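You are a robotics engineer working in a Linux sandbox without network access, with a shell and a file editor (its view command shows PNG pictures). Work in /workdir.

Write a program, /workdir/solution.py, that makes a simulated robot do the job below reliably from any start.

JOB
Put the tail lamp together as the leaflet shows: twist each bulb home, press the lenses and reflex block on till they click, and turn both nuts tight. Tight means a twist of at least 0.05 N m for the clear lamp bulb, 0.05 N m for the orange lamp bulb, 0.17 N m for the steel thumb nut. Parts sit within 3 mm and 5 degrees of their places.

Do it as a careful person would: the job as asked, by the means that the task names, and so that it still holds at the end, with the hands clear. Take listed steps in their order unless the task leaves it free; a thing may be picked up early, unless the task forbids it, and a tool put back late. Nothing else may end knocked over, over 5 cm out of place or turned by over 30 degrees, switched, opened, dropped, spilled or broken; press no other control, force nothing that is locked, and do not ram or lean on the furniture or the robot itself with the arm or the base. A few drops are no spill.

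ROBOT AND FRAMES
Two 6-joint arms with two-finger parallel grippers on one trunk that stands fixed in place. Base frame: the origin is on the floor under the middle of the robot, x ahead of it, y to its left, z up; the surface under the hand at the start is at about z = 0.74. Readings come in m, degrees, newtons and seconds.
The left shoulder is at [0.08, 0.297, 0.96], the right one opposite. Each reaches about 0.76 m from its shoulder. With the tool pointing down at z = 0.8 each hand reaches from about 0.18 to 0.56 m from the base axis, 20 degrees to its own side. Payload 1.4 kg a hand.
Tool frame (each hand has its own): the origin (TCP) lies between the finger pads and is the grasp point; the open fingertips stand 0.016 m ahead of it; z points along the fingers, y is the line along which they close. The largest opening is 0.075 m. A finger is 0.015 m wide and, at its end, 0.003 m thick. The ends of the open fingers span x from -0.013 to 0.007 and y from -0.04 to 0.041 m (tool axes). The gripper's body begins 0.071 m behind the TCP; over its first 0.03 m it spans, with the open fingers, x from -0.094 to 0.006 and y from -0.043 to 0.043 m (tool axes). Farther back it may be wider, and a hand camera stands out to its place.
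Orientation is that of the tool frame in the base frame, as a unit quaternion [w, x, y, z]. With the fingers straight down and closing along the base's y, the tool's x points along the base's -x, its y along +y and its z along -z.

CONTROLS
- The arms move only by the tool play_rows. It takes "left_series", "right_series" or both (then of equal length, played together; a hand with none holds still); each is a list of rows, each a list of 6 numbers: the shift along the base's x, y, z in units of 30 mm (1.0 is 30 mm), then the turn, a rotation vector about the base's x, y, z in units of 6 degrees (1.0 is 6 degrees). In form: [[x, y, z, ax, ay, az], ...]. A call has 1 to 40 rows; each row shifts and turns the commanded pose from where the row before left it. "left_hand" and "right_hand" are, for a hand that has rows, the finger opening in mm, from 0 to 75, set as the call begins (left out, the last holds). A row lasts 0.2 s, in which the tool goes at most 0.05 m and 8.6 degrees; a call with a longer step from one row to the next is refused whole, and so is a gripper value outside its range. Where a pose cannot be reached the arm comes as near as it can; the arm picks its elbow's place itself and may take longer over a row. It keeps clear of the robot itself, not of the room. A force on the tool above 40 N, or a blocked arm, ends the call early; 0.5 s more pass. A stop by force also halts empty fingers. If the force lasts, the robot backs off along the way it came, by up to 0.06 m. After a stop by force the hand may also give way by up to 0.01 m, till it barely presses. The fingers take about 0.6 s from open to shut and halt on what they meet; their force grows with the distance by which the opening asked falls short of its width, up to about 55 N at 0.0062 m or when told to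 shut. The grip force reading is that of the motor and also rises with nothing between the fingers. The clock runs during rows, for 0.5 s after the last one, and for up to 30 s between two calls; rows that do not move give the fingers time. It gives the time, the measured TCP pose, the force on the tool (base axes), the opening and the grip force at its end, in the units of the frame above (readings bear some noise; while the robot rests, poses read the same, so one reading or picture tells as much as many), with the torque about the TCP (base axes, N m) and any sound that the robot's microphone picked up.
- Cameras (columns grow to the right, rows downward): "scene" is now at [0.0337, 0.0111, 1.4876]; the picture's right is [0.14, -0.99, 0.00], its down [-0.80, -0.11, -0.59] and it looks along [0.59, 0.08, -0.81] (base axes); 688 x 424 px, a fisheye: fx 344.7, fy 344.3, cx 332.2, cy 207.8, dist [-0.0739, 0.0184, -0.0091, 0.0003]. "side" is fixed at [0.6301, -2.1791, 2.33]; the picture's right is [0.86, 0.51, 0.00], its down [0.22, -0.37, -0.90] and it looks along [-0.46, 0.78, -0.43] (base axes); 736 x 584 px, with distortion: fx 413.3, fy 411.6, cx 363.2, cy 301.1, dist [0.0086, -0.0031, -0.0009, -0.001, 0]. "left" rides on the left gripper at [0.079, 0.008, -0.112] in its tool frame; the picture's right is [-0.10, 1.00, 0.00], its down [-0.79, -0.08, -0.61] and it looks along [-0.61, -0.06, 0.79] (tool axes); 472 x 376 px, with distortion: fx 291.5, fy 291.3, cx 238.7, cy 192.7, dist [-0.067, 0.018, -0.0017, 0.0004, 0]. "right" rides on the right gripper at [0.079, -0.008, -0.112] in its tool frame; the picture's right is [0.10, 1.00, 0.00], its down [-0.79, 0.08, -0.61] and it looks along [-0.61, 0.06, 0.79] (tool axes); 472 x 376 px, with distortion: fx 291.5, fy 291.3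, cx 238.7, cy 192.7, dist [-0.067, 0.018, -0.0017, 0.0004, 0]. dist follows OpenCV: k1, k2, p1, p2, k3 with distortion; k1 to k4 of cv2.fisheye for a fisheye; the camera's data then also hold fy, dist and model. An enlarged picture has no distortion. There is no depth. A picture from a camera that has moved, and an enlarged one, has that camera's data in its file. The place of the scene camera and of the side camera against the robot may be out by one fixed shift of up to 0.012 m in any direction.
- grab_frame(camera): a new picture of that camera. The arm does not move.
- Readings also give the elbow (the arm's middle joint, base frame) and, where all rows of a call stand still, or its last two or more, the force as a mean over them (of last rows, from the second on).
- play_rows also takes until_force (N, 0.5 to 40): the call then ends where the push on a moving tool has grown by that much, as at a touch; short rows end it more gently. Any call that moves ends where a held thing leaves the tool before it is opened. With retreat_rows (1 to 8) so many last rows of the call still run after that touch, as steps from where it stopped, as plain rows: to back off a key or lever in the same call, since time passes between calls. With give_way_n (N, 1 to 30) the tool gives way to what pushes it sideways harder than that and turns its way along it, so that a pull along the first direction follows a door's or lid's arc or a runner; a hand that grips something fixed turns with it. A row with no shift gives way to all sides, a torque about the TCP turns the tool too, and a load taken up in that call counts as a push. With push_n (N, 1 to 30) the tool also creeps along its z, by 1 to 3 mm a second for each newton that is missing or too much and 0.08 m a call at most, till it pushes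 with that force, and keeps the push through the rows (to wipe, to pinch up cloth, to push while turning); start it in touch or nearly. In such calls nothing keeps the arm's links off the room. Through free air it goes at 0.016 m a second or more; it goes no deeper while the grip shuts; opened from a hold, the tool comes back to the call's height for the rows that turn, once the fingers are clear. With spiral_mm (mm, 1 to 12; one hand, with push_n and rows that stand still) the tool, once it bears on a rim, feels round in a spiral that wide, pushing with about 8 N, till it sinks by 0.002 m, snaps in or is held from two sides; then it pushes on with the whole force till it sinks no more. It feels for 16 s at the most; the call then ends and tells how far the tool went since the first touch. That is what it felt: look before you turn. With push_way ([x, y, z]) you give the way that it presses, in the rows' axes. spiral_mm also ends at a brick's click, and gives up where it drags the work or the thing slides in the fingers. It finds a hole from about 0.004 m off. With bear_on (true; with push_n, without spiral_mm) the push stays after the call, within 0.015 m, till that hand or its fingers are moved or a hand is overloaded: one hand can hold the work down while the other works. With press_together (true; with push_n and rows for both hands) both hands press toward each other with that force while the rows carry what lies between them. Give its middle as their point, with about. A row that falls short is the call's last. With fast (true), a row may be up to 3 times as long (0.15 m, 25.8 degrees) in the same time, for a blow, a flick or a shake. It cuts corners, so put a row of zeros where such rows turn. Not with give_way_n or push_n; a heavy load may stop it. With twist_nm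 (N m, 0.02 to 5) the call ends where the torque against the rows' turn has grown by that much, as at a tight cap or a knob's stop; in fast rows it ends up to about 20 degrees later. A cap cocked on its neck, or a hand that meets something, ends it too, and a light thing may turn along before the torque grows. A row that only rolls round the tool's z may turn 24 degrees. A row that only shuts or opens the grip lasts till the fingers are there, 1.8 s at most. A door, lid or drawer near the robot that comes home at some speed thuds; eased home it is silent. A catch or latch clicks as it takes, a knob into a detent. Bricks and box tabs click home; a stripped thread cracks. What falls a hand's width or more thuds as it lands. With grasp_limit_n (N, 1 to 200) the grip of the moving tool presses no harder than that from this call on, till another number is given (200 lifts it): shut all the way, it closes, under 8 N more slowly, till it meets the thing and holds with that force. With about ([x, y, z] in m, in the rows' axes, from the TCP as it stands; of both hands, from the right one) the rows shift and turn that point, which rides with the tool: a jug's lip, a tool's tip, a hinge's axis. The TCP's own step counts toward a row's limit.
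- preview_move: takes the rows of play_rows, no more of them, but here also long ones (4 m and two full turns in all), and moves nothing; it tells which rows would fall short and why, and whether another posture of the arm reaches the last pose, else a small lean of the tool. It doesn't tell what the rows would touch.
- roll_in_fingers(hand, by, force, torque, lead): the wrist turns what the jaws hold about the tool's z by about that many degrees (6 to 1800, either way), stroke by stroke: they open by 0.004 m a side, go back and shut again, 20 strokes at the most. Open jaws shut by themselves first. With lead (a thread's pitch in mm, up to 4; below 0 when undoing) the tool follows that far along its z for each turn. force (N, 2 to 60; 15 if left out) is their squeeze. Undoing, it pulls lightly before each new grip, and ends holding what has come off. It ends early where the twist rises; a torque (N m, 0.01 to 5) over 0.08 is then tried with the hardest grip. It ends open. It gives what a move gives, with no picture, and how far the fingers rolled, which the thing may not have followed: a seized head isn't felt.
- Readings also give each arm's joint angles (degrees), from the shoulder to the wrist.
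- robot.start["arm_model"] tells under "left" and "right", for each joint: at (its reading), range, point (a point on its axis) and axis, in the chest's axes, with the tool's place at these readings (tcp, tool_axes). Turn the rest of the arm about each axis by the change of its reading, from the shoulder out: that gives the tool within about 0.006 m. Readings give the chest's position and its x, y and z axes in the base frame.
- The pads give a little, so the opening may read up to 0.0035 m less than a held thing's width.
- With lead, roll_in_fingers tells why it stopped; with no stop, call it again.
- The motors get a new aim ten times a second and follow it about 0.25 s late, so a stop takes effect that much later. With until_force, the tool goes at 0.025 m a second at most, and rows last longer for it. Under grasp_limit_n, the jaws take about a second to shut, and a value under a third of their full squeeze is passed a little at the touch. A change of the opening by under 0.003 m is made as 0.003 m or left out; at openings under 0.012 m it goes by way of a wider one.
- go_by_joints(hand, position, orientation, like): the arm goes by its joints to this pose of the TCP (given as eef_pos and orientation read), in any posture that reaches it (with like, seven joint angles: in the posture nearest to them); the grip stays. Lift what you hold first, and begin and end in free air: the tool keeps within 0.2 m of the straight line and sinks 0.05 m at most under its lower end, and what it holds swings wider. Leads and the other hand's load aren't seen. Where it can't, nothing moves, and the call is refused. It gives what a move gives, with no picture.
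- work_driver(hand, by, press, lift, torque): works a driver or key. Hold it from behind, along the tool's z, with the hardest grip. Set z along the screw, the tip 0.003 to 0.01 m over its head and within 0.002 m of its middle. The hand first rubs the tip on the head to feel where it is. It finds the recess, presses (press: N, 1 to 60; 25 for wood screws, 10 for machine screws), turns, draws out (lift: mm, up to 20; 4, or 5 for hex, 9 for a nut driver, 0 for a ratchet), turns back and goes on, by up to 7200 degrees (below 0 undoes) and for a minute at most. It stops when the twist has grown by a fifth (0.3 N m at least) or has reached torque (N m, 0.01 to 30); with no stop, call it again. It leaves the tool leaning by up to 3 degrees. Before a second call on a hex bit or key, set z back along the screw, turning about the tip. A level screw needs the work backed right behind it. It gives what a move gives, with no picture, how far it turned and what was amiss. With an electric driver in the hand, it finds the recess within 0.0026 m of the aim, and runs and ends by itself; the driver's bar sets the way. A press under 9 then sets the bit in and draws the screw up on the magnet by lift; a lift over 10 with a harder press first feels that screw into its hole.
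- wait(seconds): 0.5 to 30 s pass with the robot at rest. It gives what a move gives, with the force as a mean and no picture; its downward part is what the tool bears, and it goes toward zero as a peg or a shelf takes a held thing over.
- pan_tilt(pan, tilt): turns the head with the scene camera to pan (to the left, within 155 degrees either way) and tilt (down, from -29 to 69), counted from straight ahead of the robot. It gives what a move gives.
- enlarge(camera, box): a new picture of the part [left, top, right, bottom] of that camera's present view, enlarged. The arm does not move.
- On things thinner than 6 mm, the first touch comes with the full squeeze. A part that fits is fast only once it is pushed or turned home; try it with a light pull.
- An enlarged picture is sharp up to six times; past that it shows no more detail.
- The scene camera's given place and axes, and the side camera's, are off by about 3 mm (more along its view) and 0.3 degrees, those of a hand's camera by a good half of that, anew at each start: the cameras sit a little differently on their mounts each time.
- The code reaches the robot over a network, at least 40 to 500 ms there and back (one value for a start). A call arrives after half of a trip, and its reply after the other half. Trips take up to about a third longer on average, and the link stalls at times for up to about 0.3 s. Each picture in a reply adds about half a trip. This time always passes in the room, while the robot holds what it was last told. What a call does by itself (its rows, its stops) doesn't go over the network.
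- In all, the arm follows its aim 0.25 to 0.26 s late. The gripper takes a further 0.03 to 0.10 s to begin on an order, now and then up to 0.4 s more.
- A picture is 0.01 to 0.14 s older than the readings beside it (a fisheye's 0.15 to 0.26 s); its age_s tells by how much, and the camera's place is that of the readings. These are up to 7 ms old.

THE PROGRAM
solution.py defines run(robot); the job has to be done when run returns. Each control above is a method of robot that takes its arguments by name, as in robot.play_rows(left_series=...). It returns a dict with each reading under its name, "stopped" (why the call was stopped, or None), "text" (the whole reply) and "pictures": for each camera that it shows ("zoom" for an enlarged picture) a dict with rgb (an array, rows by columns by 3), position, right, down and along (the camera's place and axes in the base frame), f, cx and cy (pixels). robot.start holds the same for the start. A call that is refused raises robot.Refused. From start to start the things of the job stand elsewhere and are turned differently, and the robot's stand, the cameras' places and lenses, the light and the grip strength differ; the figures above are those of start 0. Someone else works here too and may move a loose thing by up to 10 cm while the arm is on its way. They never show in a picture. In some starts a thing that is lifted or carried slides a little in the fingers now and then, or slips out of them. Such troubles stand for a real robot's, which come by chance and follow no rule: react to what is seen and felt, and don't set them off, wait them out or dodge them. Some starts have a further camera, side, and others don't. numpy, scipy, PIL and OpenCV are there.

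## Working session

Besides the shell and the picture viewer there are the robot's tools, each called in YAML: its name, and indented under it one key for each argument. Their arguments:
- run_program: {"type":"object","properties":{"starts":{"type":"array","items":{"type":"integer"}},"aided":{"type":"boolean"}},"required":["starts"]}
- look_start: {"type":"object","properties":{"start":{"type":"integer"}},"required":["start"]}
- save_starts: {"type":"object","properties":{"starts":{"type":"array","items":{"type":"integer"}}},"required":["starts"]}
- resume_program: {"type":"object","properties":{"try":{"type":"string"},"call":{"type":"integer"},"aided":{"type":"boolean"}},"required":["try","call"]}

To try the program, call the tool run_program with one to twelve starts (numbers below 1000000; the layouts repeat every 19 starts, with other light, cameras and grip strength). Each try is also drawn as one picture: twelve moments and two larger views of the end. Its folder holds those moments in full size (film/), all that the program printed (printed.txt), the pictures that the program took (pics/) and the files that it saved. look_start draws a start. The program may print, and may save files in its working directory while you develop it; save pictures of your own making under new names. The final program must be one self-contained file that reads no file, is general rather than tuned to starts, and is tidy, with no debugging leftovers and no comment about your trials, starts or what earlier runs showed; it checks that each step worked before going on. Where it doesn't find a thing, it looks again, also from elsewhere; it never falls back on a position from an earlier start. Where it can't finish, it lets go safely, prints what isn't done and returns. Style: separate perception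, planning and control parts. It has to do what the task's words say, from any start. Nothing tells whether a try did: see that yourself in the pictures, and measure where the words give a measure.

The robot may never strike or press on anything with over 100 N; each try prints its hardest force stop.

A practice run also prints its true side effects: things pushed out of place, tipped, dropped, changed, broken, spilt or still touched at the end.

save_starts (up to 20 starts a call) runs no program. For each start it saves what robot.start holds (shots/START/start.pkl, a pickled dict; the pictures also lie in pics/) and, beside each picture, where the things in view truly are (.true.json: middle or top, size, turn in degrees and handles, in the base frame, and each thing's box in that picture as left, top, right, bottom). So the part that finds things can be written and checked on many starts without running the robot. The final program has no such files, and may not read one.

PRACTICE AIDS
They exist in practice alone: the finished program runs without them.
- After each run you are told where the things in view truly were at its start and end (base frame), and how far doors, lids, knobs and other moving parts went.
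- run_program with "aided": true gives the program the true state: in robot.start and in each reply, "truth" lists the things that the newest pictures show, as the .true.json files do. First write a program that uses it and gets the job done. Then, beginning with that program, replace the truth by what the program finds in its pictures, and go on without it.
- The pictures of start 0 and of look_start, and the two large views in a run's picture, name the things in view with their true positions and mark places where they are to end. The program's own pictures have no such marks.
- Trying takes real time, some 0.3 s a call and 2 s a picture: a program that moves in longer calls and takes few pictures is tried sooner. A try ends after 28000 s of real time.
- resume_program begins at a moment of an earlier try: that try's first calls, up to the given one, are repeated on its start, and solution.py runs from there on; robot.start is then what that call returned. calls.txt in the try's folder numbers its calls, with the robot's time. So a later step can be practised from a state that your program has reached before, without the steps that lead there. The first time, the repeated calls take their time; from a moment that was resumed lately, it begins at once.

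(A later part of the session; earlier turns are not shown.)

```bash
cd /workdir; cat dev/z_debug.py dev/dbg.py dev/sum.sh dev/lg dev/build.py
```

```text
import os, sys, time, pickle, types, traceback, glob, re
np.set_printoptions(precision=1,suppress=True,linewidth=220); cv2.setNumThreads(1)
LOG=open('log.txt','w'); G=types.SimpleNamespace(n=0,clock=0,truth=[],depth=0,t0=time.time(),fitter=None,last=None)
def log(*a): print('%4d %5.0f'%(G.n,G.clock),' '*G.depth,*a,file=LOG,flush=True)
_shapes={('S',k):v for k,v in SHAPES.items()}; _shapes.update({('F',k):v for k,v in FINGERS.items()}); _shapes.update({('O',0):OPEN_FINGERS,('P',0):PALM})
_mod=types.ModuleType('sol'); sys.modules['sol']=_mod
for _k,_v in list(globals().items()):
    if isinstance(_v,type) and _v.__module__==Thing.__module__ and _v is not Thing: _v.__module__='sol'; setattr(_mod,_k,_v)
Thing.__module__='sol'; _mod.Thing=Thing
class _P(pickle.Pickler):
    def persistent_id(s,o):
        if isinstance(o,Shape): return next(k for k,v in _shapes.items() if v is o)
        if o is G.robot: return ('R',0)
class _U(pickle.Unpickler):
    def persistent_load(s,k): return G.robot if k[0]=='R' else _shapes[k]
def wrapm(cls,name,before=None,after=None):
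    f=getattr(cls,name)
    def g(self,*a,**k):
        if before: before(self,*a,**k); G.depth+=1
        try: r=f(self,*a,**k)
        except Mishap as e:
            if after: after(self,e,*a,**k)
            raise
        finally:
            if before: G.depth-=1
        if after: after(self,r,*a,**k)
        return r
    setattr(cls,name,g)
def _called(self,r,name,**k):
    G.n+=1
    if isinstance(r,Exception): log('REFUSED',r); return
    G.clock=r.get('clock',G.clock)
    if r.get('truth') and name in('enlarge','grab_frame'): G.truth=r['truth']['things'] if isinstance(r['truth'],dict) else r['truth']
    if r.get('stopped') or r.get('heard') or 'out of reach' in r['text']: log('!!',(r.get('stopped') or '')[:70],r.get('heard',''),[l for l in r['text'].split('\n') if 'out of reach' in l])
wrapm(Link,'call',None,_called)
def truth(thing,pos=None):
    if not G.truth: return ''
    pos=thing.middle if pos is None else pos; c=[x for x in G.truth if x['name'].endswith(thing.kind)]; pl=[x for x in G.truth if x['name'].endswith('plate')]
    if not c: return ''
    x=min(c,key=lambda x:np.linalg.norm(np.array(x['centre'])-pos))
    if np.linalg.norm(np.array(x['centre'])-pos)>.05: return 'T far'
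    if pl and thing.kind!='plate':
        P=G.fitter.bench.plate.frame; y=pl[0]['yaw']*DEG; y=heading(P)+wrap(y-heading(P),np.pi)
        return 'T%s tilt %s est%s'%(carry(inverse(pose([*pl[0]['centre'][:2],TABLE],turn(EZ*y))),x['centre'])*1e3,x['tilt'],carry(inverse(P),pos)*1e3)
    return 'T%s yaw %s'%(np.array(x['centre'])*1e3,x['yaw'])
_align=align; FITS=[]
def align(view,things,screens,leeways,searches=1):
    f=_align(view,things,screens,leeways,searches); FITS.append((f,leeways)); return f
def _dump(tag,o):
    os.makedirs('st',exist_ok=True); _P(open('st/%04d_%s.pkl'%(G.n,tag),'wb')).dump(o)
def _slim():
    r=G.fitter.link.readings
    for k in('pictures','truth','arm_model'): r.pop(k,None)
    return G.fitter
_view=Camera.view
def _v(self,frame,point=None,width=None):
    v=_view(self,frame,point,width); G.last=v; return v
Camera.view=_v
def _loc0(self,*a,**k): FITS.clear(); G.tool=self.arm.tool; G.grip=self.arm.grip; _dump('eye',(_slim(),self,a,k))
def _loc(self,r,focus,*a,**k):
    fo=self.bench.lamp if focus is self.bench.plate else [focus]; f,L=max(FITS,key=lambda x:x[0].support()+.3*x[0].support(fo)); A=self.arm; d,w=difference(A.tool,G.tool); B=turn(-EZ*A.joints[0])
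    log('locate',A.side[0],focus.kind,'x%d sup %.2f/%.2f n%d'%(len(FITS),f.support(),f.support(fo),f.sought(fo)),B@d*1e3,B@w/DEG,'slide',(L[1].root@L[1].state)[[0,1,2,5]]/[MM,MM,MM,DEG],truth(focus) if a or k else '','FAIL' if r else '')
    print(G.n,A.side[0],f.support(),f.sought(),*A.aim,*A.joints,*A.tool[:3,3],*turn_vector(A.tool[:3,:3]),A.held is not None,file=CAL,flush=True)
wrapm(HandEye,'locate',_loc0,_loc); CAL=open('cal.txt','w')
def _ins(self,r,*a,**k):
    A=self.arm; d,w=difference(A.grip,G.grip); m=A.held.shape.middle
    log('inspect',A.held.kind,'x%d sup %.2f'%(len(FITS),max(f.support() for f,_ in FITS)),(carry(A.grip,m)-carry(G.grip,m))*1e3,w/DEG,'op %.1f'%(A.opening*1e3),truth(A.held,carry(A.tool@A.grip,m)),'FAIL' if r else '')
wrapm(HandEye,'inspect',_loc0,_ins)
wrapm(HandEye,'learn_mount',None,lambda s,r:log('mount',s.mount[:3,3]*1e3,'%.2f'%FITS[-1][0].support()))
def _lean(T): return round(float(np.arctan2(-T[2,0],-T[2,2])/DEG))
wrapm(Hand,'pick',lambda s,h:log('PICK',s.arm.side,h.thing.colour,h.thing.kind,h.thing.middle*1e3,'lean',_lean(h.thing.frame@h.take),'>',_lean(h.place@h.leave),h.seat.name if h.seat else h.place[:2,3]*1e3,'cost %.1f'%h.cost,'q',s.arm.solve(h.thing.frame@h.take)[0]/DEG))
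for _n in('insert','put_down','press','twist','calibrate','check_seated','seat_rim','drag','_pass_mouth','_stir'):
    if hasattr(Hand,_n): wrapm(Hand,_n,lambda s,*a,_n=_n,**k:log(_n.upper(),s.arm.side,*[x.name for x in a if isinstance(x,Seat)],*['lean %.0f %.0f..%.0f'%(x.lean/DEG,x.start/DEG,x.end/DEG) for x in a if isinstance(x,Stroke)]))
def _ci(s,r,focus,local,heights,tol,spot=PAD,**k):
    A=s.arm; g=focus.frame@local; log('close_in ->',turn(-EZ*A.joints[0])@(carry(A.tool,spot)-carry(g,spot))*1e3,difference(A.tool,g)[1]/DEG)
wrapm(Hand,'close_in',None,_ci)
wrapm(Hand,'_stroke',None,lambda s,r,*a:log('stroke',r if isinstance(r,Exception) else (r[0],round(r[1]/DEG)),'lag %.1f op %.1f'%(s.arm.lag/DEG,s.arm.opening*1e3),s.arm.reading('wrist_torque')))
wrapm(Arm,'push',None,lambda s,r,t,spot,f,**k:log('press' if f[-1][2]<-9 else 'push',np.array(f[-1]),turn(-EZ*s.joints[0])@(carry(s.tool,spot)-carry(np.reshape(t,(-1,4,4))[-1],spot))*1e3,s.reading('ft_force')))
for _n in('take_stock','look_anew'): wrapm(Overseer,_n,lambda s:(setattr(G,'n0',G.n),_dump('scene',_slim())),lambda s,r,_n=_n:log(_n,'calls',G.n-G.n0,'missing',s.bench.missing(),'head',s.camera.frame[:3,3]*1e3,'real %.0f cpu %.0f'%(time.time()-G.t0,time.process_time())))
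wrapm(Bench,'forget',lambda s,t:log('FORGET',t.colour,t.kind,t.middle*1e3))
class _Stop(Exception): pass
def _adv(s):
    _dump('state',_slim())
    if s.bench.plate and not s.uncalibrated:
        for x in s.bench.seats:
            if x.kind in CONFIG.get('skip',()) or x.name in CONFIG.get('skip',()): x.fast=True
    if not s.undone() or s.undone()[0].kind==CONFIG.get('stop') or time.time()-G.t0>CONFIG.get('real',4000) or os.path.exists('/workdir/STOP'): raise _Stop
def _adv1(s,r):
    if isinstance(r,Exception):
        log('MISHAP',r); G.mis=getattr(G,'mis',0)+1
        if G.mis>=CONFIG.get('mishaps',99): raise _Stop
wrapm(Fitter,'advance',_adv,_adv1)
def run(robot):
    G.robot=robot
    if robot.start.get('clock',1)>0:
        d,n=CONFIG['resume']; G.n=n; G.fitter=_U(open('/workdir/runs/%s/st/%04d_state.pkl'%(d,n),'rb')).load()
    else: G.fitter=Fitter(robot)
    try: G.fitter.work(); G.fitter.leave()
    except _Stop: pass
    except Exception: log(traceback.format_exc()); print('CRASH')
    log('END undone',[x.name for x in G.fitter.undone()],'real %.0f cpu %.0f'%(time.time()-G.t0,time.process_time()))
import sys,glob
# usage: dbg.py "stop='lens',mishaps=1" : debug build
src='\n\n\n'.join(open(f).read().strip('\n') for f in sorted(glob.glob('/workdir/src/*.py'))+['/workdir/dev/z_debug.py']+sys.argv[2:])+'\nCONFIG=dict(%s)\n'%sys.argv[1]+"CONFIG.update(CONFIG.get('per',{}).get(int(os.getcwd().split('start')[-1].split('_')[0]),{}))\n"
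compile(src,'s','exec'); open('/workdir/solution.py','w').write(src)
#!/bin/bash
# usage: sum.sh NNN : short summary of runs
for d in /workdir/runs/$1*; do echo "== $(basename $d)"; python - $d <<'P'
import sys,re
out=[];cur=None
for l in open(sys.argv[1]+'/log.txt'):
    w=l.split()
    if len(w)<3 or not w[0].isdigit(): out.append('\n'+l.rstrip()); continue
    k=w[2]
    if k=='PICK': m=re.search(r'lean (\S+) > (\S+) (\S+)',l); out.append(' |%s %s%s %s>%s%s'%(w[0],w[3][0].upper(),w[5][:3],m[1],m[2],'t' if m[3][0]=='[' else 'k' if 'rack' in m[3] else ''))
    elif k=='_PASS_MOUTH': out.append(' m')
    elif k=='inspect' and l[11:15]=='    ': out.append('.')
    elif k=='_STIR': out.append('s')
    elif k=='TWIST': out.append(' tw')
    elif k=='DRAG': out.append(' |%s drag'%w[0])
    elif k=='stroke': out.append('T' if 'True' in l else '~')
    elif k=='press' and w[3]!='0': out.append('p')
    elif k=='!!' and 'torque' not in l: out.append('(%s %s)'%(w[0] if 'snap' not in l else '',' '.join(w[3:]).replace('[]','').split(';')[0][:40].strip()))
    elif k=='MISHAP': out.append(' **%s %s**'%(w[0],' '.join(w[3:])[:60]))
    elif k=='FORGET': out.append(' F:%s'%w[4][:3])
    elif k in('take_stock','look_anew') and 'missing []' not in l: out.append(' miss'+','.join(re.findall(r"\('(\w+)'",l)))
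    elif k=='END': out.append('\nEND %s t=%s undone %d %s'%(w[0],w[1],l.count("'")//2,l[l.rindex('real'):].strip()))
    elif k=='Traceback': out.append('\nTraceback')
s=''.join(out); s=re.sub(r'~{4,}',lambda m:'~%d'%len(m[0]),s); print(s.replace('( snap)','!'))
P
done
#!/bin/bash
# usage: lg run:start from to [grep]
awk -v a=$2 -v b=$3 '$1>=a && $1<=b' /workdir/runs/${1/:/_start}/log.txt | grep -E "${4:-.}" | sed -E 's/^ *([0-9]+) +[0-9]+/\1/; s/ +/ /g; s/\[ /[/g; s/ \]/]/g' | cut -c1-${W:-170}
import sys,glob
# usage: build.py [files...]: concatenates into solution.py
fs=sys.argv[1:] or sorted(glob.glob('/workdir/src/*.py'))
open('/workdir/solution.py','w').write('\n\n\n'.join(open(f).read().strip('\n') for f in fs)+'\n')
compile(open('/workdir/solution.py').read(),'s','exec')
```

```bash
cd /workdir; cat src/j_skills.py src/h_arm.py
```

```text
# =============================================================================
# Control: what one hand does, guided by its camera
# =============================================================================

GRIP_FORCE = {"reflector": 45, "bulb": 45, "lens": 45, "block": 45, "nut": 200, "rim": 200, "plate": 200}
TIGHT_LAG = {"bulb": 1.7 * DEG, "nut": 2.8 * DEG}       # the wrist gives by a degree for 0.125 N m
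THREAD_PITCH = 1 * MM
PRESS_FORCES, DRAG_FORCE = (1, 15, 22, 28, 34), 4.0
STIR_FORCE = {"reflector": 2.0, "bulb": 1.2, "lens": 2.0, "block": 2.0, "nut": 1.4, "rim": 2.0}


class Hand:
    """An arm with its camera. Each skill checks its outcome and raises a Mishap if that is amiss."""

    def __init__(self, link, bench, side):
        self.link, self.bench = link, bench
        self.arm = Arm(link, side)
        self.eye = HandEye(link, bench, self.arm)
        self.parked = False

    def travel(self, goal, opening=None):
        path = plan_path(self.bench, self.arm, goal, max(opening or 0, self.arm.opening))
        if path is None:
            raise Mishap(f"the {self.arm.side} hand has no free way")
        self.parked = False
        self.arm.follow(path, opening=opening)

    def outstretched(self, bearing, reach, height, lean=0.0, aside=0.0):
        """A pose of the tool at some bearing and reach from the arm's root."""
        place = self.arm.kinematics.root * [1, 1, 0] + turn(EZ * bearing) @ [reach, 0, height]
        return leaning(place, bearing + aside, lean)

    def park(self):
        """Takes the arm out of the way of the other one and of the scene camera."""
        if not self.parked:
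            self.travel(self.outstretched(88 * DEG * self.arm.mirror, 0.26, 0.98))
            self.parked = True

    def calibrate(self):
        """Learns where the camera and the tool truly are, from a few looks at the plate."""
        plate, mounted = self.bench.plate, False
        way = plate.position - self.arm.kinematics.root
        for reach, height, lean, aside in ((0.42, 0.93, 15, 0), (0.47, 0.89, 25, 25), (0.44, 0.88, 15, -25)):
            self.travel(self.outstretched(np.arctan2(way[1], way[0]), reach, height, lean * DEG, aside * DEG), WIDEST)
            mounted = mounted or self.eye.learn_mount()
            self.eye.locate(plate)

    def close_in(self, focus, local, heights, tolerance, spot=PAD):
        """Comes down by these heights over a pose in the focus' frame till a spot of the tool is right above it."""
        arm = self.arm
        for height in heights:
            goal, tool = shifted(focus.frame @ local, EZ * height), arm.tool
            miss = carry(goal, spot) - carry(tool, spot)
            aligned = np.linalg.norm(difference(goal, tool)[1]) < 0.8 * DEG
            if aligned and np.linalg.norm(miss[:2]) < tolerance and abs(miss[2]) < 1.5 * MM + height / 20:
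                return
            arm.creep(shifted(tool, miss) if aligned else goal)
            self.eye.locate(focus)

    def pick(self, hop):
        arm, thing = self.arm, hop.thing
        self.travel(shifted(thing.frame @ hop.take, EZ * 50 * MM), hop.opening)
        self.eye.locate(thing)
        self.close_in(thing, hop.take, np.array([28, 26, 24]) * MM, 2 * MM)
        self.close_in(thing, hop.take, np.array([1, 0, 0]) * MM, 1.2 * MM)
        arm.set_fingers(0, GRIP_FORCE[thing.kind])
        if abs(arm.opening + 1 * MM - hop.grasp.width) > 3 * MM:
            arm.set_fingers(hop.opening)
            raise Mishap(f"the fingers missed the {thing.kind}")
        grip = inverse(arm.tool) @ thing.frame
        arm.held, arm.grip = thing, shifted(grip, -EY * carry(grip @ hop.take, PAD)[1])
        arm.rise(25 * MM)
        self.eye.inspect()

    def let_go(self, opening, frame):
        """Leaves the held part, which is then taken to lie at a frame."""
        arm, thing = self.arm, self.arm.held
        thing.frame, thing.doubt, arm.held = frame, 3 * MM, None
        arm.set_fingers(opening)
        arm.rise(40 * MM)

    def put_down(self, places):
        arm = self.arm
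        frame, opening = self._plan_leave(places)
        goal = frame @ inverse(arm.grip)
        self.travel(shifted(goal, EZ * 25 * MM))
        arm.creep(shifted(goal, -EZ * 1.5 * MM))
        self.let_go(opening, frame)

    def _plan_leave(self, places):
        plan = plan_leave(self.bench, self.arm, places)
        if plan is None:
            raise Mishap(f"the {self.arm.held.kind} cannot be brought to its place with this grip")
        return plan

    def insert(self, seat):
        """Brings the held part down into a seat and leaves it there."""
        arm, thing, base, levels = self.arm, self.arm.held, self.bench.first(seat.base), seat.levels
        frame, opening = self._plan_leave([self.bench.place_of(seat)])
        local = shifted(inverse(base.frame) @ frame, -EZ * levels.release)
        self.travel(shifted(base.frame @ local @ inverse(arm.grip), EZ * levels.entry))
        self.eye.locate(base)
        self.eye.inspect()
        self.close_in(base, local @ inverse(arm.grip), [levels.entry - 3 * MM], 3 * MM, arm.grip[:3, 3])
        for mouth in levels.mouths:
            self._pass_mouth(base, shifted(local, EZ * mouth))
        self._lower(base, shifted(local, EZ * levels.release))
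        arm.follow([arm.tool], pause=0)
        self.let_go(opening, shifted(base.frame @ local, EZ * levels.rest))

    def _miss(self, base, local):
        """How far the held part's foot is from a pose in the base's frame."""
        return (self.arm.tool @ self.arm.grip - base.frame @ local)[:3, 3]

    def _pass_mouth(self, base, local):
        """Lines the held part up just above a mouth and works it in, anew till that succeeds."""
        arm = self.arm

        def inside():
            self.eye.locate(base)
            self.eye.inspect()
            miss = self._miss(base, local)
            return miss[2] < -2.6 * MM and np.linalg.norm(miss[:2]) < 4.5 * MM

        for _ in range(5):
            self.close_in(base, local @ inverse(arm.grip), np.array([5, 3.5, 2.5, 2]) * MM, 1 * MM, arm.grip[:3, 3])
            arm.creep(shifted(arm.tool, -self._miss(base, local) - EZ * 5.5 * MM), 3 * MM)
            if inside():
                return
            self._stir(base, local, 3.5 * MM)
            if inside():
                return
            arm.rise(10 * MM)
            self.eye.locate(base)
        raise Mishap(f"the {arm.held.kind} does not go into its seat")

    def _lower(self, base, local):
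        """Takes the held part on down to a pose in the base's frame, and works it loose where it sticks."""
        arm, pushes = self.arm, [2 * MM, 6 * MM, 7 * MM, 12 * MM, 20 * MM]
        while (height := self._miss(base, local)[2]) > 1.8 * MM:
            if not pushes:
                raise Mishap(f"the {arm.held.kind} sticks on its way down")
            if pushes[0] > 6 * MM:
                self._stir(base, shifted(local, EZ * height), min(height - 1 * MM, 3.5 * MM))
            goal = shifted(base.frame @ local, np.r_[self._miss(base, local)[:2] / 2, -pushes.pop(0)])
            arm.follow(straight(arm.tool, goal @ inverse(arm.grip), 4 * MM))
            self.eye.locate(base)

    def _stir(self, base, local, depth):
        """Bears lightly on a mouth, twisting and feeling round in growing circles, till the part sinks or slides."""
        arm, foot = self.arm, base.frame @ local
        angles, twist = np.arange(10) * np.pi / 4, min(2 * MM / arm.held.shape.radius, 2.5 * DEG)
        for aside in np.geomspace(0.45, STIR_FORCE[arm.held.kind], 6):
            tools = np.array([turned(foot, EZ * twist * np.sin(0.55 * angle)) for angle in angles]) @ inverse(arm.grip)
            forces = aside * np.column_stack([np.cos(angles), np.sin(angles), 0 * angles]) - (1.7 + aside) * EZ
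            arm.push(tools, arm.grip[:3, 3], forces, pause=0)
            miss = self._miss(base, local)
            if miss[2] < -depth or np.linalg.norm(miss[:2]) > 4 * MM:
                break
            angles += 10 * np.pi / 4
        else:
            arm.push(foot @ inverse(arm.grip), arm.grip[:3, 3], np.outer([3.5, 4.5, 5], -EZ))
        arm.push(foot @ inverse(arm.grip), arm.grip[:3, 3], np.outer([2], -EZ), pause=0)

    def withdraw(self):
        """Gets clear of the work after a mishap, and puts down what is held."""
        arm = self.arm
        if not arm.held and arm.squeezing:
            arm.set_fingers(arm.opening + 6 * MM)
        if arm.tool[2, 3] < TABLE + 0.1:
            arm.rise(40 * MM)
        if arm.held:
            self.put_down(free_places(self.bench, arm.held) or [arm.held.frame])

    def check_seated(self, seat, height):
        """Makes sure that the part in a seat stands straight, and no higher than this."""
        thing, plate = seat.thing, self.bench.plate
        local = inverse(plate.frame) @ thing.frame
        try:
            self.eye.locate(thing, spread(np.array([0.7, 0.7, 3]) * MM, np.array([2, 2, 0.5]) * DEG))
            seen = inverse(plate.frame) @ thing.frame
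        finally:
            thing.frame = plate.frame @ local
        if seen[2, 3] > height + 3 * MM or angle_between(seen[:3, 2], EZ) > 8 * DEG:
            raise Mishap(f"the {seat.name} does not sit as it should")

    def drag(self, drag):
        """Bears on a part with a fingertip and draws it along the table."""
        arm, thing = self.arm, drag.thing
        self.travel(shifted(thing.frame @ drag.take, EZ * 35 * MM), WIDEST)
        self.eye.locate(thing)
        self.close_in(thing, drag.take, np.array([10, 6, 5]) * MM, 2 * MM, drag.spot)
        start, bearing = thing.frame @ drag.take, -DRAG_FORCE * EZ
        path = straight(start, shifted(start, drag.pull), 4 * MM)
        arm.push(start, drag.spot, np.outer([0, 0.4, 0.7, 1], bearing), pause=0)
        self.bench.forget(thing)
        arm.push(np.array(path), drag.spot, [bearing + 0.5 * DRAG_FORCE * unit(drag.pull)] * len(path))
        arm.push(arm.tool, drag.spot, np.outer([0.7, 0.3, 0], bearing), pause=0)
        arm.rise(35 * MM)

    def press(self, tool):
        """Presses ever harder with the shut fingers at this pose; tells whether something clicked."""
        arm, plate = self.arm, self.bench.plate
        local = inverse(plate.frame) @ tool
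        self.travel(shifted(tool, EZ * 25 * MM), 0.0)
        self.eye.locate(plate)
        self.close_in(plate, local, np.array([6, 4]) * MM, 2 * MM, FINGERTIP)
        arm.creep(shifted(plate.frame @ local, -EZ * 3 * MM), 4 * MM)
        for forces in itertools.pairwise(PRESS_FORCES):
            arm.push(arm.tool, FINGERTIP, np.outer(np.linspace(*forces, 5)[1:], -EZ), pause=3)
            if clicked := self.link.has_heard("snap"):
                break
        arm.push(arm.tool, FINGERTIP, np.outer([10, 5, 2, 0], -EZ))
        arm.rise(30 * MM)
        return clicked

    def twist(self, seat, stroke, most):
        """Turns a seated part clockwise, stroke by stroke, till it is tight."""
        arm, thing, plate, total = self.arm, seat.thing, self.bench.plate, 0.0

        def arc(start, end, lift=0.0):
            bearings = np.linspace(start, end, int(abs(end - start) / (7.5 * DEG)) + 2)[1:]
            return [shifted(twisting_tool(thing, bearing, stroke.lean), EZ * lift) for bearing in bearings]

        self.travel(arc(stroke.start, stroke.start, 40 * MM)[0], stroke.opening)
        self.eye.locate(plate)
        self.close_in(plate, inverse(plate.frame) @ arc(stroke.start, stroke.start)[0], [22 * MM, 20 * MM], 1.5 * MM)
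        tight = False
        while not tight and total < most:
            if total:
                arm.follow(arc(stroke.end, stroke.start, 2 * MM))
                self.eye.locate(plate)
            self.close_in(plate, inverse(plate.frame) @ arc(stroke.start, stroke.start)[0], [1 * MM] * 2, 2 * MM)
            arm.creep(arc(stroke.start, stroke.start)[0])
            arm.set_fingers(0, GRIP_FORCE[thing.kind])
            if arm.opening < 15 * MM:
                raise Mishap(f"the fingers missed the {seat.name}")
            tight, angle = self._stroke(arc, stroke, TIGHT_LAG[thing.kind])
            arm.set_fingers(stroke.opening)
            total += max(angle, 5 * DEG)
            room = thing.position[2] - TABLE - seat.levels.home
            thing.frame = shifted(thing.frame, -EZ * (room if tight else min(room, THREAD_PITCH * angle / 2 / np.pi)))
        arm.rise(35 * MM)
        if not tight:
            raise Mishap(f"the {seat.name} does not get tight")

    def _stroke(self, arc, stroke, tight_lag):
        """Turns the gripped part freely, and by small steps where it resists. Tells if it is tight, and the angle."""
        arm, bearing, small_steps = self.arm, stroke.start, 0
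        while bearing > stroke.end + 1e-6:
            if small_steps:
                goal = max(bearing - 2.5 * DEG, stroke.end)
                arm.follow(arc(bearing, goal, -1 * MM), pause=2)
                bearing, small_steps = goal, small_steps - 1
            elif arm.follow(arc(bearing, stroke.end, -1 * MM), twist_nm=0.12):
                bearing, small_steps = bearing + wrap(heading(arm.tool) + np.pi - bearing), 8
            else:
                bearing = stroke.end
            if arm.lag > tight_lag:
                return True, stroke.start - bearing
        return False, stroke.start - bearing
# =============================================================================
# Control: the arms
# =============================================================================


class Mishap(Exception):
    """A step that went otherwise than planned."""


class Link:
    """The line to the robot: keeps the newest readings and what has been heard."""

    def __init__(self, robot):
        self.robot, self.readings, self.heard = robot, dict(robot.start), ""

    def call(self, name, **arguments):
        try:
            reply = getattr(self.robot, name)(**arguments)
        except self.robot.Refused as refusal:
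            raise Mishap(f"{name} was refused: {refusal}") from refusal
        self.readings.update(reply)
        self.heard += str(reply.get("heard", ""))
        return reply

    def has_heard(self, sound):
        """Whether there was such a sound since this was last asked."""
        heard, self.heard = sound in self.heard, self.heard.replace(sound, "")
        return heard


class Calibration:
    """Kalman filter for the way from an arm's readings to where its tool truly is.

    Its state: an offset for each joint, the sag of four joints under their load, the place of the
    arm's root, and a rest that holds only near the posture in which it was seen."""

    REST = np.r_[[0.7 * MM] * 3, [0.2 * DEG] * 3]
    PLAY = 0.8 * MM
    MASSES = (1.2, 0.8, 0.4, 0.8)       # at the elbow, the two wrist joints and in the gripper

    def __init__(self, kinematics):
        self.kinematics = kinematics
        self.state = np.r_[np.zeros(6), np.array([0.05, 0.02, 0.35, 0.05]) * DEG, np.zeros(12)]
        self.covariance = np.diag(np.r_[np.array([0.7, 1.0, 1.0, 2.0, 2.0, 2.0]) * DEG,
                                        np.array([0.04, 0.05, 0.3, 0.3]) * DEG,
                                        [6 * MM] * 2, 3 * MM, [0.3 * DEG] * 3, self.REST] ** 2)
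        self.seen_at = np.zeros(6)

    def loads(self, joints):
        tool, points, axes = self.kinematics.chain(joints)
        masses = zip(self.MASSES, (points[2], points[3], points[4], points[5] + 0.07 * tool[:3, 2]), (2, 3, 4, 6))
        moments = sum(mass * (place - points) * (np.arange(6) < count)[:, None] for mass, place, count in masses)
        return np.sum(axes * np.cross(moments, -9.8 * EZ), axis=1)[1:5]

    def offsets(self, joints):
        return self.state[:6] + np.r_[0, self.state[6:10] * self.loads(joints), 0]

    def nearness(self, joints):
        return np.exp(-np.linalg.norm(joints - self.seen_at) / (60 * DEG))

    @property
    def root(self):
        return small_motion(self.state[10:16], self.kinematics.root)

    def true_pose(self, read):
        joints = self.kinematics.solve(read)[0]
        tool = self.root @ self.kinematics.forward(joints + self.offsets(joints))
        return small_motion(self.state[16:] * self.nearness(joints), tool[:3, 3]) @ tool

    def read_pose(self, tool):
        joints = self.kinematics.solve(inverse(self.root) @ tool)[0]
        rest = self.state[16:] * self.nearness(joints - self.offsets(joints))
        joints = self.kinematics.solve(inverse(self.root) @ small_motion(-rest, tool[:3, 3]) @ tool)[0]
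        return self.kinematics.forward(joints - self.offsets(joints - self.offsets(joints)))

    def _sensitivity(self, joints):
        """Moves the filter's rest to this posture; gives the tool's shift and turn for a change of state."""
        keep = np.r_[np.ones(16), np.full(6, 0.97 * self.nearness(joints))]
        self.state = self.state * np.r_[np.ones(16), np.full(6, self.nearness(joints))]
        self.covariance = (self.covariance * np.outer(keep, keep)
                           + np.diag(np.r_[np.zeros(16), self.REST ** 2] * (1 - keep ** 2)))
        self.seen_at = joints
        true = joints + self.offsets(joints)
        jacobian, root = self.kinematics.jacobian(true), np.eye(6)
        root[:3, 3:] = np.cross(np.eye(3), self.kinematics.forward(true)[:3, 3] - self.kinematics.root).T
        return np.hstack([jacobian, jacobian[:, 1:5] * self.loads(joints), root, np.eye(6)])

    def doubt(self, read):
        """Covariance of the true pose about the TCP, after a move."""
        self.covariance[16:19, 16:19] += np.eye(3) * self.PLAY ** 2
        sensitivity = self._sensitivity(self.kinematics.solve(read)[0])
        return sensitivity @ self.covariance @ sensitivity.T

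    def learn(self, read, seen, information):
        """Takes in that the tool was seen at this pose."""
        for final in (False, True):
            sensitivity = self._sensitivity(self.kinematics.solve(read)[0])
            doubt = sensitivity @ self.covariance @ sensitivity.T
            gain = self.covariance @ sensitivity.T @ np.linalg.inv(doubt)
            self.state = self.state + gain @ np.concatenate(difference(seen, self.true_pose(read)))
            if final:
                left = np.linalg.inv(np.linalg.inv(doubt) + information)
                self.covariance = self.covariance - gain @ (doubt - left) @ gain.T


class Arm:
    """One arm: what it reads, where it truly is, and its plain moves."""

    SLACK = np.array([0.25, 0.42, 0.15, 0.12, 0.18, 0.16]) * DEG     # by which friction makes the joints trail
    BACKLASH = np.array([0.15, 0, 0, 0, 0, 0]) * DEG
    STIFFNESS = np.array([80.0, 80, 80, 10, 10, 10])                 # N m a radian

    def __init__(self, link, side):
        self.link, self.side = link, side
        self.kinematics = Kinematics(side)
        self.mirror = self.kinematics.mirror
        self.calibration = Calibration(self.kinematics)
        self.command = self.measured                        # the pose last sent
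        self.aim = self.kinematics.solve(self.command)[0]   # the joints that were meant by it
        self.squeezing = False
        self.held, self.grip = None, None                   # the thing in the fingers, and its pose in tool axes

    def reading(self, name):
        return self.link.readings[f"{self.side}_{name}"]

    @property
    def measured(self):
        w, x, y, z = self.reading("orientation")
        return pose(self.reading("eef_pos"), Rotation.from_quat([x, y, z, w]).as_matrix())

    @property
    def joints(self):
        """The joints by the motors' readings, less the gears' backlash."""
        motors = self.kinematics.solve(self.measured)[0]
        return np.clip(self.aim, motors - self.BACKLASH, motors + self.BACKLASH)

    @property
    def read(self):
        return self.kinematics.forward(self.joints)

    @property
    def tool(self):
        return self.calibration.true_pose(self.read)

    @property
    def opening(self):
        return self.reading("opening")

    @property
    def lag(self):
        """By how much the hand stays behind its aim in a clockwise turn."""
        return difference(self.read, self.kinematics.forward(self.aim))[1][2]

    def solve(self, tools):
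        """Joints and their room for true poses."""
        offsets = self.calibration.offsets(np.array([0, 45, 70, 45, 0, 0]) * DEG)
        return self.kinematics.solve(inverse(self.calibration.root) @ tools, offsets)

    def nearest_joints(self, tool):
        return self.kinematics.within_limits(self.solve(tool)[0], -5 * DEG)

    def forward(self, joints):
        return self.calibration.root @ self.kinematics.forward(joints)

    def screens(self):
        """The parts of the hand that its own camera sees."""
        tool = self.tool
        return [Thing("hand", FINGERS[side], tool @ pose(EY * side * self.opening / 2), 1.2 * MM)
                for side in (-1, 1)] + [Thing("hand", PALM, tool, 2 * MM)]

    def drive(self, aims, opening=None, pause=1, **options):
        """Leads the joints through these readings, a row each. Tells whether a twist ended the move."""
        rows = []
        for aim in aims:
            aim = self.kinematics.within_limits(aim, 0.5 * DEG)
            command = self.kinematics.forward(aim + self.SLACK * np.clip((aim - self.aim) / (0.02 * DEG), -1, 1))
            shift, angle = difference(command, self.command)
            count = int(max(np.linalg.norm(shift) / 0.049, np.linalg.norm(angle) / (8.5 * DEG))) + 1
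            rows += [(np.r_[shift / 0.03, angle / (6 * DEG)] / count).tolist()] * count
            self.command, self.aim = command, aim
        rows += [[0.0] * 6] * pause
        if opening is not None:
            options[f"{self.side}_hand"] = float(np.clip(opening, 0, WIDEST) / MM)
        for first in range(0, len(rows), 40):
            before = self.opening
            reply = self.link.call("play_rows", **{f"{self.side}_series": rows[first:first + 40]}, **options)
            trouble = reply["stopped"] or ("a pose is out of reach" if "out of reach" in reply["text"] else "")
            if self.held and ("left the tool" in trouble or self.opening < min(before / 2, 8 * MM)):
                trouble, self.held = f"the {self.held.kind} slipped out of the fingers", None
            if trouble:
                self.command, self.aim = self.measured, self.kinematics.solve(self.measured)[0]
                if "torque grew" in trouble:
                    return True
                raise Mishap(trouble)
        return False

    def follow(self, tools, trim=False, **options):
        """Leads the tool through true poses; with trim, the joints' present miss is made up for."""
        miss = self.aim - self.joints if trim else 0
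        return self.drive([self.kinematics.solve(self.calibration.read_pose(tool))[0] + miss for tool in tools],
                          **options)

    def creep(self, goal, stride=6 * MM):
        """A short, straight and exact move."""
        self.follow(straight(self.tool, goal, stride), trim=True)

    def rise(self, height):
        self.follow(straight(self.tool, shifted(self.tool, EZ * height), 10 * MM), pause=0)

    def set_fingers(self, opening, force=200):
        self.squeezing = opening == 0
        self.drive([], opening, pause=2, grasp_limit_n=force)

    def push(self, tools, spot, forces, pause=1):
        """With the tool stopped at a pose, or led through poses, exerts these forces, a row each, with a spot of it."""
        aims = []
        for tool, force in zip(np.broadcast_to(tools, (len(forces), 4, 4)), forces):
            joints = self.kinematics.solve(self.calibration.read_pose(tool))[0]
            wrench = np.r_[force, np.cross(tool[:3, :3] @ spot, force)]
            aims.append(joints + wrench @ self.kinematics.jacobian(joints) / self.STIFFNESS)
        self.drive(aims, pause=pause)
```

```bash
cd /workdir; python dev/dbg.py "mishaps=8,real=4500"
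```

```text
(no output)
```

run_program:
  starts: [76,77,78,81,82,83]
  aided: true

```text
start 76: the program ran to its end; ended at 2118 s after 1162 calls; force stops 0; side effects: none; picture: runs/032_start76/film.png
truly, at the start (base frame, m): lamp back plate middle [0.54, 0.065, 0.758], turned -90.0 degrees; lamp reflector middle [0.374, 0.387, 0.751], turned -94.0 degrees; lamp reflector middle [0.382, 0.281, 0.751], turned 2.0 degrees; lamp reflector middle [0.58, 0.351, 0.751], turned 130.0 degrees; lamp reflector middle [0.343, 0.119, 0.751], turned -39.0 degrees; lamp rim middle [0.659, 0.056, 0.746], turned -82.0 degrees; clear lamp bulb middle [0.438, -0.174, 0.751], turned -147.0 degrees; orange lamp bulb middle [0.38, 0.033, 0.751], turned -90.0 degrees; clear lamp bulb middle [0.69, 0.289, 0.751], turned 56.0 degrees; clear lamp bulb middle [0.452, 0.425, 0.751], turned 146.0 degrees; red lens middle [0.418, -0.258, 0.769], turned 64.0 degrees; orange lens middle [0.538, -0.288, 0.769], turned 67.0 degrees; clear lens middle [0.522, -0.169, 0.769], turned 79.0 degrees; red lens middle [0.648, -0.198, 0.769], turned -168.0 degrees; red reflex block middle [0.389, -0.07, 0.753], turned -144.0 degrees; steel thumb nut middle [0.512, 0.292, 0.748], turned -28.0 degrees
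truly, at the end (base frame, m): lamp back plate middle [0.535, 0.072, 0.758], turned -95.0 degrees; lamp reflector middle [0.539, 0.12, 0.769], turned -146.0 degrees; lamp reflector middle [0.533, 0.056, 0.769], turned -44.0 degrees; lamp reflector middle [0.545, 0.183, 0.769], turned -33.0 degrees; lamp rim middle [0.535, 0.071, 0.758], turned -95.0 degrees; orange lamp bulb middle [0.539, 0.119, 0.782], turned 2.0 degrees; clear lamp bulb middle [0.528, -0.008, 0.782], turned 169.0 degrees; clear lamp bulb middle [0.533, 0.056, 0.782], turned 154.0 degrees; red lens middle [0.528, -0.008, 0.781], turned 175.0 degrees; orange lens middle [0.539, 0.119, 0.781], turned 85.0 degrees; clear lens middle [0.533, 0.056, 0.781], turned 85.0 degrees; red lens middle [0.545, 0.183, 0.781], turned 85.0 degrees; red reflex block middle [0.523, -0.055, 0.765], turned -95.0 degrees; steel thumb nut middle [0.55, 0.239, 0.772], turned -29.0 degrees; steel thumb nut middle [0.52, -0.096, 0.772], turned 74.0 degrees

start 77: the program ran to its end; ended at 2185 s after 1164 calls; force stops 0; side effects: none; picture: runs/032_start77/film.png
truly, at the start (base frame, m): lamp back plate middle [0.532, -0.021, 0.758], turned -90.0 degrees; lamp reflector middle [0.373, 0.093, 0.751], turned -57.0 degrees; lamp reflector middle [0.419, 0.292, 0.751], turned 114.0 degrees; lamp reflector middle [0.672, 0.253, 0.751], turned 114.0 degrees; lamp reflector middle [0.687, 0.399, 0.751], turned 96.0 degrees; lamp rim middle [0.638, 0.011, 0.746], turned -93.0 degrees; clear lamp bulb middle [0.451, -0.212, 0.751], turned 155.0 degrees; orange lamp bulb middle [0.371, -0.205, 0.751], turned -162.0 degrees; clear lamp bulb middle [0.376, 0.198, 0.751], turned -174.0 degrees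; clear lamp bulb middle [0.503, 0.285, 0.751], turned -98.0 degrees; red lens middle [0.604, -0.344, 0.769], turned -19.0 degrees; orange lens middle [0.456, -0.29, 0.769], turned -86.0 degrees; clear lens middle [0.446, -0.416, 0.769], turned 56.0 degrees; red lens middle [0.659, -0.254, 0.769], turned 102.0 degrees; red reflex block middle [0.402, -0.092, 0.753], turned 118.0 degrees; steel thumb nut middle [0.538, 0.224, 0.748], turned -67.0 degrees
truly, at the end (base frame, m): lamp back plate middle [0.524, -0.006, 0.758], turned -100.0 degrees; lamp reflector middle [0.51, -0.085, 0.769], turned -98.0 degrees; lamp reflector middle [0.543, 0.103, 0.769], turned 83.0 degrees; lamp reflector middle [0.521, -0.023, 0.769], turned 64.0 degrees; lamp reflector middle [0.532, 0.04, 0.769], turned 27.0 degrees; lamp rim middle [0.524, -0.007, 0.758], turned -100.0 degrees; clear lamp bulb middle [0.521, -0.022, 0.782], turned 33.0 degrees; red lens middle [0.51, -0.085, 0.781], turned 80.0 degrees; orange lens middle [0.532, 0.041, 0.781], turned -10.0 degrees; clear lens middle [0.521, -0.022, 0.781], turned 80.0 degrees; red lens middle [0.543, 0.104, 0.781], turned 170.0 degrees; red reflex block middle [0.501, -0.132, 0.765], turned -100.0 degrees; steel thumb nut middle [0.494, -0.172, 0.772], turned -116.0 degrees; steel thumb nut middle [0.553, 0.159, 0.772], turned 102.0 degrees
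Mishap: the nut does not show where it should be.
Mishap: the nut does not sit in the fingers as it should.
Mishap: the nut slipped out of the fingers.

start 78: the program ran to its end; ended at 1853 s after 1231 calls; force stops 0; side effects: none; picture: runs/032_start78/film.png
truly, at the start (base frame, m): lamp back plate middle [0.545, -0.119, 0.758], turned -89.0 degrees; lamp reflector middle [0.657, 0.176, 0.751], turned 0.0 degrees; lamp reflector middle [0.389, 0.147, 0.751], turned 49.0 degrees; lamp reflector middle [0.58, 0.21, 0.751], turned 64.0 degrees; lamp reflector middle [0.44, 0.242, 0.751], turned 97.0 degrees; lamp rim middle [0.643, -0.134, 0.746], turned -90.0 degrees; clear lamp bulb middle [0.358, -0.284, 0.751], turned -131.0 degrees; orange lamp bulb middle [0.469, -0.085, 0.751], turned 128.0 degrees; clear lamp bulb middle [0.353, -0.066, 0.751], turned -142.0 degrees; clear lamp bulb middle [0.371, -0.15, 0.751], turned -65.0 degrees; red lens middle [0.504, -0.399, 0.769], turned -27.0 degrees; orange lens middle [0.445, -0.227, 0.769], turned -151.0 degrees; clear lens middle [0.41, -0.424, 0.769], turned 116.0 degrees; red lens middle [0.602, -0.416, 0.769], turned -174.0 degrees; red reflex block middle [0.438, -0.319, 0.753], turned 60.0 degrees; steel thumb nut middle [0.572, 0.322, 0.748], turned -30.0 degrees
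truly, at the end (base frame, m): lamp back plate middle [0.525, -0.111, 0.758], turned -94.0 degrees; lamp reflector middle [0.524, -0.126, 0.769], turned -53.0 degrees; lamp reflector middle [0.519, -0.191, 0.769], turned 3.0 degrees; lamp reflector middle [0.534, 0.001, 0.769], turned 72.0 degrees; lamp rim middle [0.525, -0.112, 0.758], turned -95.0 degrees; red lens middle [0.519, -0.191, 0.781], turned 85.0 degrees; orange lens middle [0.529, -0.063, 0.781], turned -95.0 degrees; clear lens middle [0.524, -0.127, 0.781], turned 176.0 degrees; red lens middle [0.534, 0.001, 0.781], turned -95.0 degrees; red reflex block middle [0.515, -0.237, 0.765], turned 85.0 degrees; steel thumb nut middle [0.538, 0.057, 0.772], turned -139.0 degrees; steel thumb nut middle [0.512, -0.278, 0.772], turned 90.0 degrees

start 81: the program ran to its end; ended at 2382 s after 1302 calls; force stops 0; side effects: none; picture: runs/032_start81/film.png
truly, at the start (base frame, m): lamp back plate middle [0.543, 0.058, 0.758], turned -92.0 degrees; lamp reflector middle [0.423, 0.366, 0.751], turned -100.0 degrees; lamp reflector middle [0.374, 0.24, 0.751], turned -98.0 degrees; lamp reflector middle [0.566, 0.383, 0.751], turned 176.0 degrees; lamp reflector middle [0.668, 0.443, 0.751], turned -16.0 degrees; lamp rim middle [0.677, 0.058, 0.746], turned -97.0 degrees; clear lamp bulb middle [0.679, 0.315, 0.751], turned 139.0 degrees; orange lamp bulb middle [0.454, 0.238, 0.751], turned -90.0 degrees; clear lamp bulb middle [0.43, -0.03, 0.751], turned 146.0 degrees; clear lamp bulb middle [0.368, 0.153, 0.751], turned 162.0 degrees; red lens middle [0.627, -0.278, 0.769], turned -115.0 degrees; orange lens middle [0.46, -0.183, 0.769], turned -96.0 degrees; clear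 lens middle [0.436, -0.315, 0.769], turned 92.0 degrees; red lens middle [0.645, -0.407, 0.769], turned 4.0 degrees; red reflex block middle [0.431, -0.105, 0.753], turned 106.0 degrees; steel thumb nut middle [0.498, 0.382, 0.748], turned 48.0 degrees
truly, at the end (base frame, m): lamp back plate middle [0.542, 0.062, 0.758], turned -95.0 degrees; lamp reflector middle [0.552, 0.174, 0.769], turned -104.0 degrees; lamp reflector middle [0.541, 0.046, 0.769], turned 111.0 degrees; lamp reflector middle [0.535, -0.018, 0.769], turned -80.0 degrees; lamp rim middle [0.542, 0.063, 0.758], turned -95.0 degrees; clear lamp bulb middle [0.54, 0.046, 0.782], turned -3.0 degrees; orange lamp bulb middle [0.546, 0.11, 0.782], turned 141.0 degrees; clear lamp bulb middle [0.535, -0.017, 0.782], turned 83.0 degrees; red lens middle [0.535, -0.017, 0.781], turned -5.0 degrees; orange lens middle [0.546, 0.11, 0.781], turned -5.0 degrees; clear lens middle [0.54, 0.046, 0.781], turned 85.0 degrees; red lens middle [0.552, 0.174, 0.781], turned 85.0 degrees; red reflex block middle [0.53, -0.064, 0.765], turned 85.0 degrees; steel thumb nut middle [0.527, -0.105, 0.772], turned -108.0 degrees; steel thumb nut middle [0.557, 0.23, 0.772], turned 6.0 degrees

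start 82: the program ran to its end; ended at 2347 s after 1198 calls; force stops 0; side effects: none; picture: runs/032_start82/film.png
truly, at the start (base frame, m): lamp back plate middle [0.535, -0.05, 0.758], turned -90.0 degrees; lamp reflector middle [0.374, 0.003, 0.751], turned -5.0 degrees; lamp reflector middle [0.468, 0.242, 0.751], turned 72.0 degrees; lamp reflector middle [0.333, 0.129, 0.751], turned 46.0 degrees; lamp reflector middle [0.413, 0.32, 0.751], turned 18.0 degrees; lamp rim middle [0.649, -0.001, 0.746], turned 89.0 degrees; clear lamp bulb middle [0.346, -0.179, 0.751], turned -22.0 degrees; orange lamp bulb middle [0.448, -0.132, 0.751], turned -94.0 degrees; clear lamp bulb middle [0.383, -0.149, 0.751], turned -144.0 degrees; clear lamp bulb middle [0.407, 0.141, 0.751], turned -151.0 degrees; red lens middle [0.412, -0.325, 0.769], turned 17.0 degrees; orange lens middle [0.677, -0.322, 0.769], turned -1.0 degrees; clear lens middle [0.503, -0.285, 0.769], turned 100.0 degrees; red lens middle [0.616, -0.45, 0.769], turned 11.0 degrees; red reflex block middle [0.441, -0.209, 0.753], turned -99.0 degrees; steel thumb nut middle [0.385, 0.389, 0.748], turned -72.0 degrees
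truly, at the end (base frame, m): lamp back plate middle [0.527, -0.042, 0.758], turned -96.0 degrees; lamp reflector middle [0.519, -0.122, 0.769], turned -30.0 degrees; lamp reflector middle [0.538, 0.069, 0.769], turned 46.0 degrees; lamp reflector middle [0.525, -0.058, 0.769], turned 22.0 degrees; lamp reflector middle [0.532, 0.005, 0.769], turned -26.0 degrees; lamp rim middle [0.527, -0.042, 0.758], turned -96.0 degrees; clear lamp bulb middle [0.537, 0.069, 0.782], turned 6.0 degrees; orange lamp bulb middle [0.531, 0.006, 0.782], turned 36.0 degrees; clear lamp bulb middle [0.519, -0.122, 0.782], turned 110.0 degrees; clear lamp bulb middle [0.525, -0.058, 0.782], turned 51.0 degrees; red lens middle [0.519, -0.122, 0.781], turned 84.0 degrees; orange lens middle [0.531, 0.006, 0.781], turned 85.0 degrees; clear lens middle [0.525, -0.058, 0.781], turned 84.0 degrees; red lens middle [0.537, 0.069, 0.781], turned -6.0 degrees; red reflex block middle [0.514, -0.169, 0.765], turned -96.0 degrees; steel thumb nut middle [0.543, 0.125, 0.772], turned 21.0 degrees
Mishap: the right hand has no free way.

start 83: the program ran to its end; ended at 1860 s after 1206 calls; force stops 0; side effects: none; picture: runs/032_start83/film.png
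truly, at the start (base frame, m): lamp back plate middle [0.519, 0.019, 0.758], turned -95.0 degrees; lamp reflector middle [0.424, 0.372, 0.751], turned -3.0 degrees; lamp reflector middle [0.364, 0.071, 0.751], turned -22.0 degrees; lamp reflector middle [0.358, 0.194, 0.751], turned 82.0 degrees; lamp rim middle [0.658, 0.008, 0.746], turned -87.0 degrees; clear lamp bulb middle [0.51, 0.25, 0.751], turned -32.0 degrees; orange lamp bulb middle [0.374, -0.319, 0.751], turned -114.0 degrees; clear lamp bulb middle [0.366, -0.242, 0.751], turned -153.0 degrees; clear lamp bulb middle [0.389, -0.078, 0.751], turned 174.0 degrees; red lens middle [0.473, -0.245, 0.769], turned -46.0 degrees; orange lens middle [0.574, -0.231, 0.769], turned 8.0 degrees; clear lens middle [0.492, -0.37, 0.769], turned 70.0 degrees; red lens middle [0.675, -0.319, 0.769], turned -170.0 degrees; red reflex block middle [0.378, -0.456, 0.753], turned -163.0 degrees; steel thumb nut middle [0.691, 0.282, 0.748], turned 176.0 degrees
truly, at the end (base frame, m): lamp back plate middle [0.509, 0.03, 0.758], turned -101.0 degrees; lamp reflector middle [0.519, 0.076, 0.769], turned -64.0 degrees; lamp reflector middle [0.494, -0.049, 0.769], turned -55.0 degrees; lamp reflector middle [0.506, 0.014, 0.769], turned -28.0 degrees; lamp reflector middle [0.531, 0.139, 0.769], turned 82.0 degrees; lamp rim middle [0.509, 0.029, 0.758], turned -101.0 degrees; clear lamp bulb middle [0.531, 0.14, 0.782], turned 20.0 degrees; clear lamp bulb middle [0.506, 0.014, 0.782], turned 88.0 degrees; red lens middle [0.493, -0.049, 0.781], turned -11.0 degrees; orange lens middle [0.519, 0.077, 0.781], turned 79.0 degrees; clear lens middle [0.506, 0.014, 0.781], turned 168.0 degrees; red lens middle [0.531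, 0.14, 0.781], turned -101.0 degrees; red reflex block middle [0.484, -0.095, 0.765], turned -102.0 degrees; steel thumb nut middle [0.476, -0.135, 0.772], turned 100.0 degrees
```

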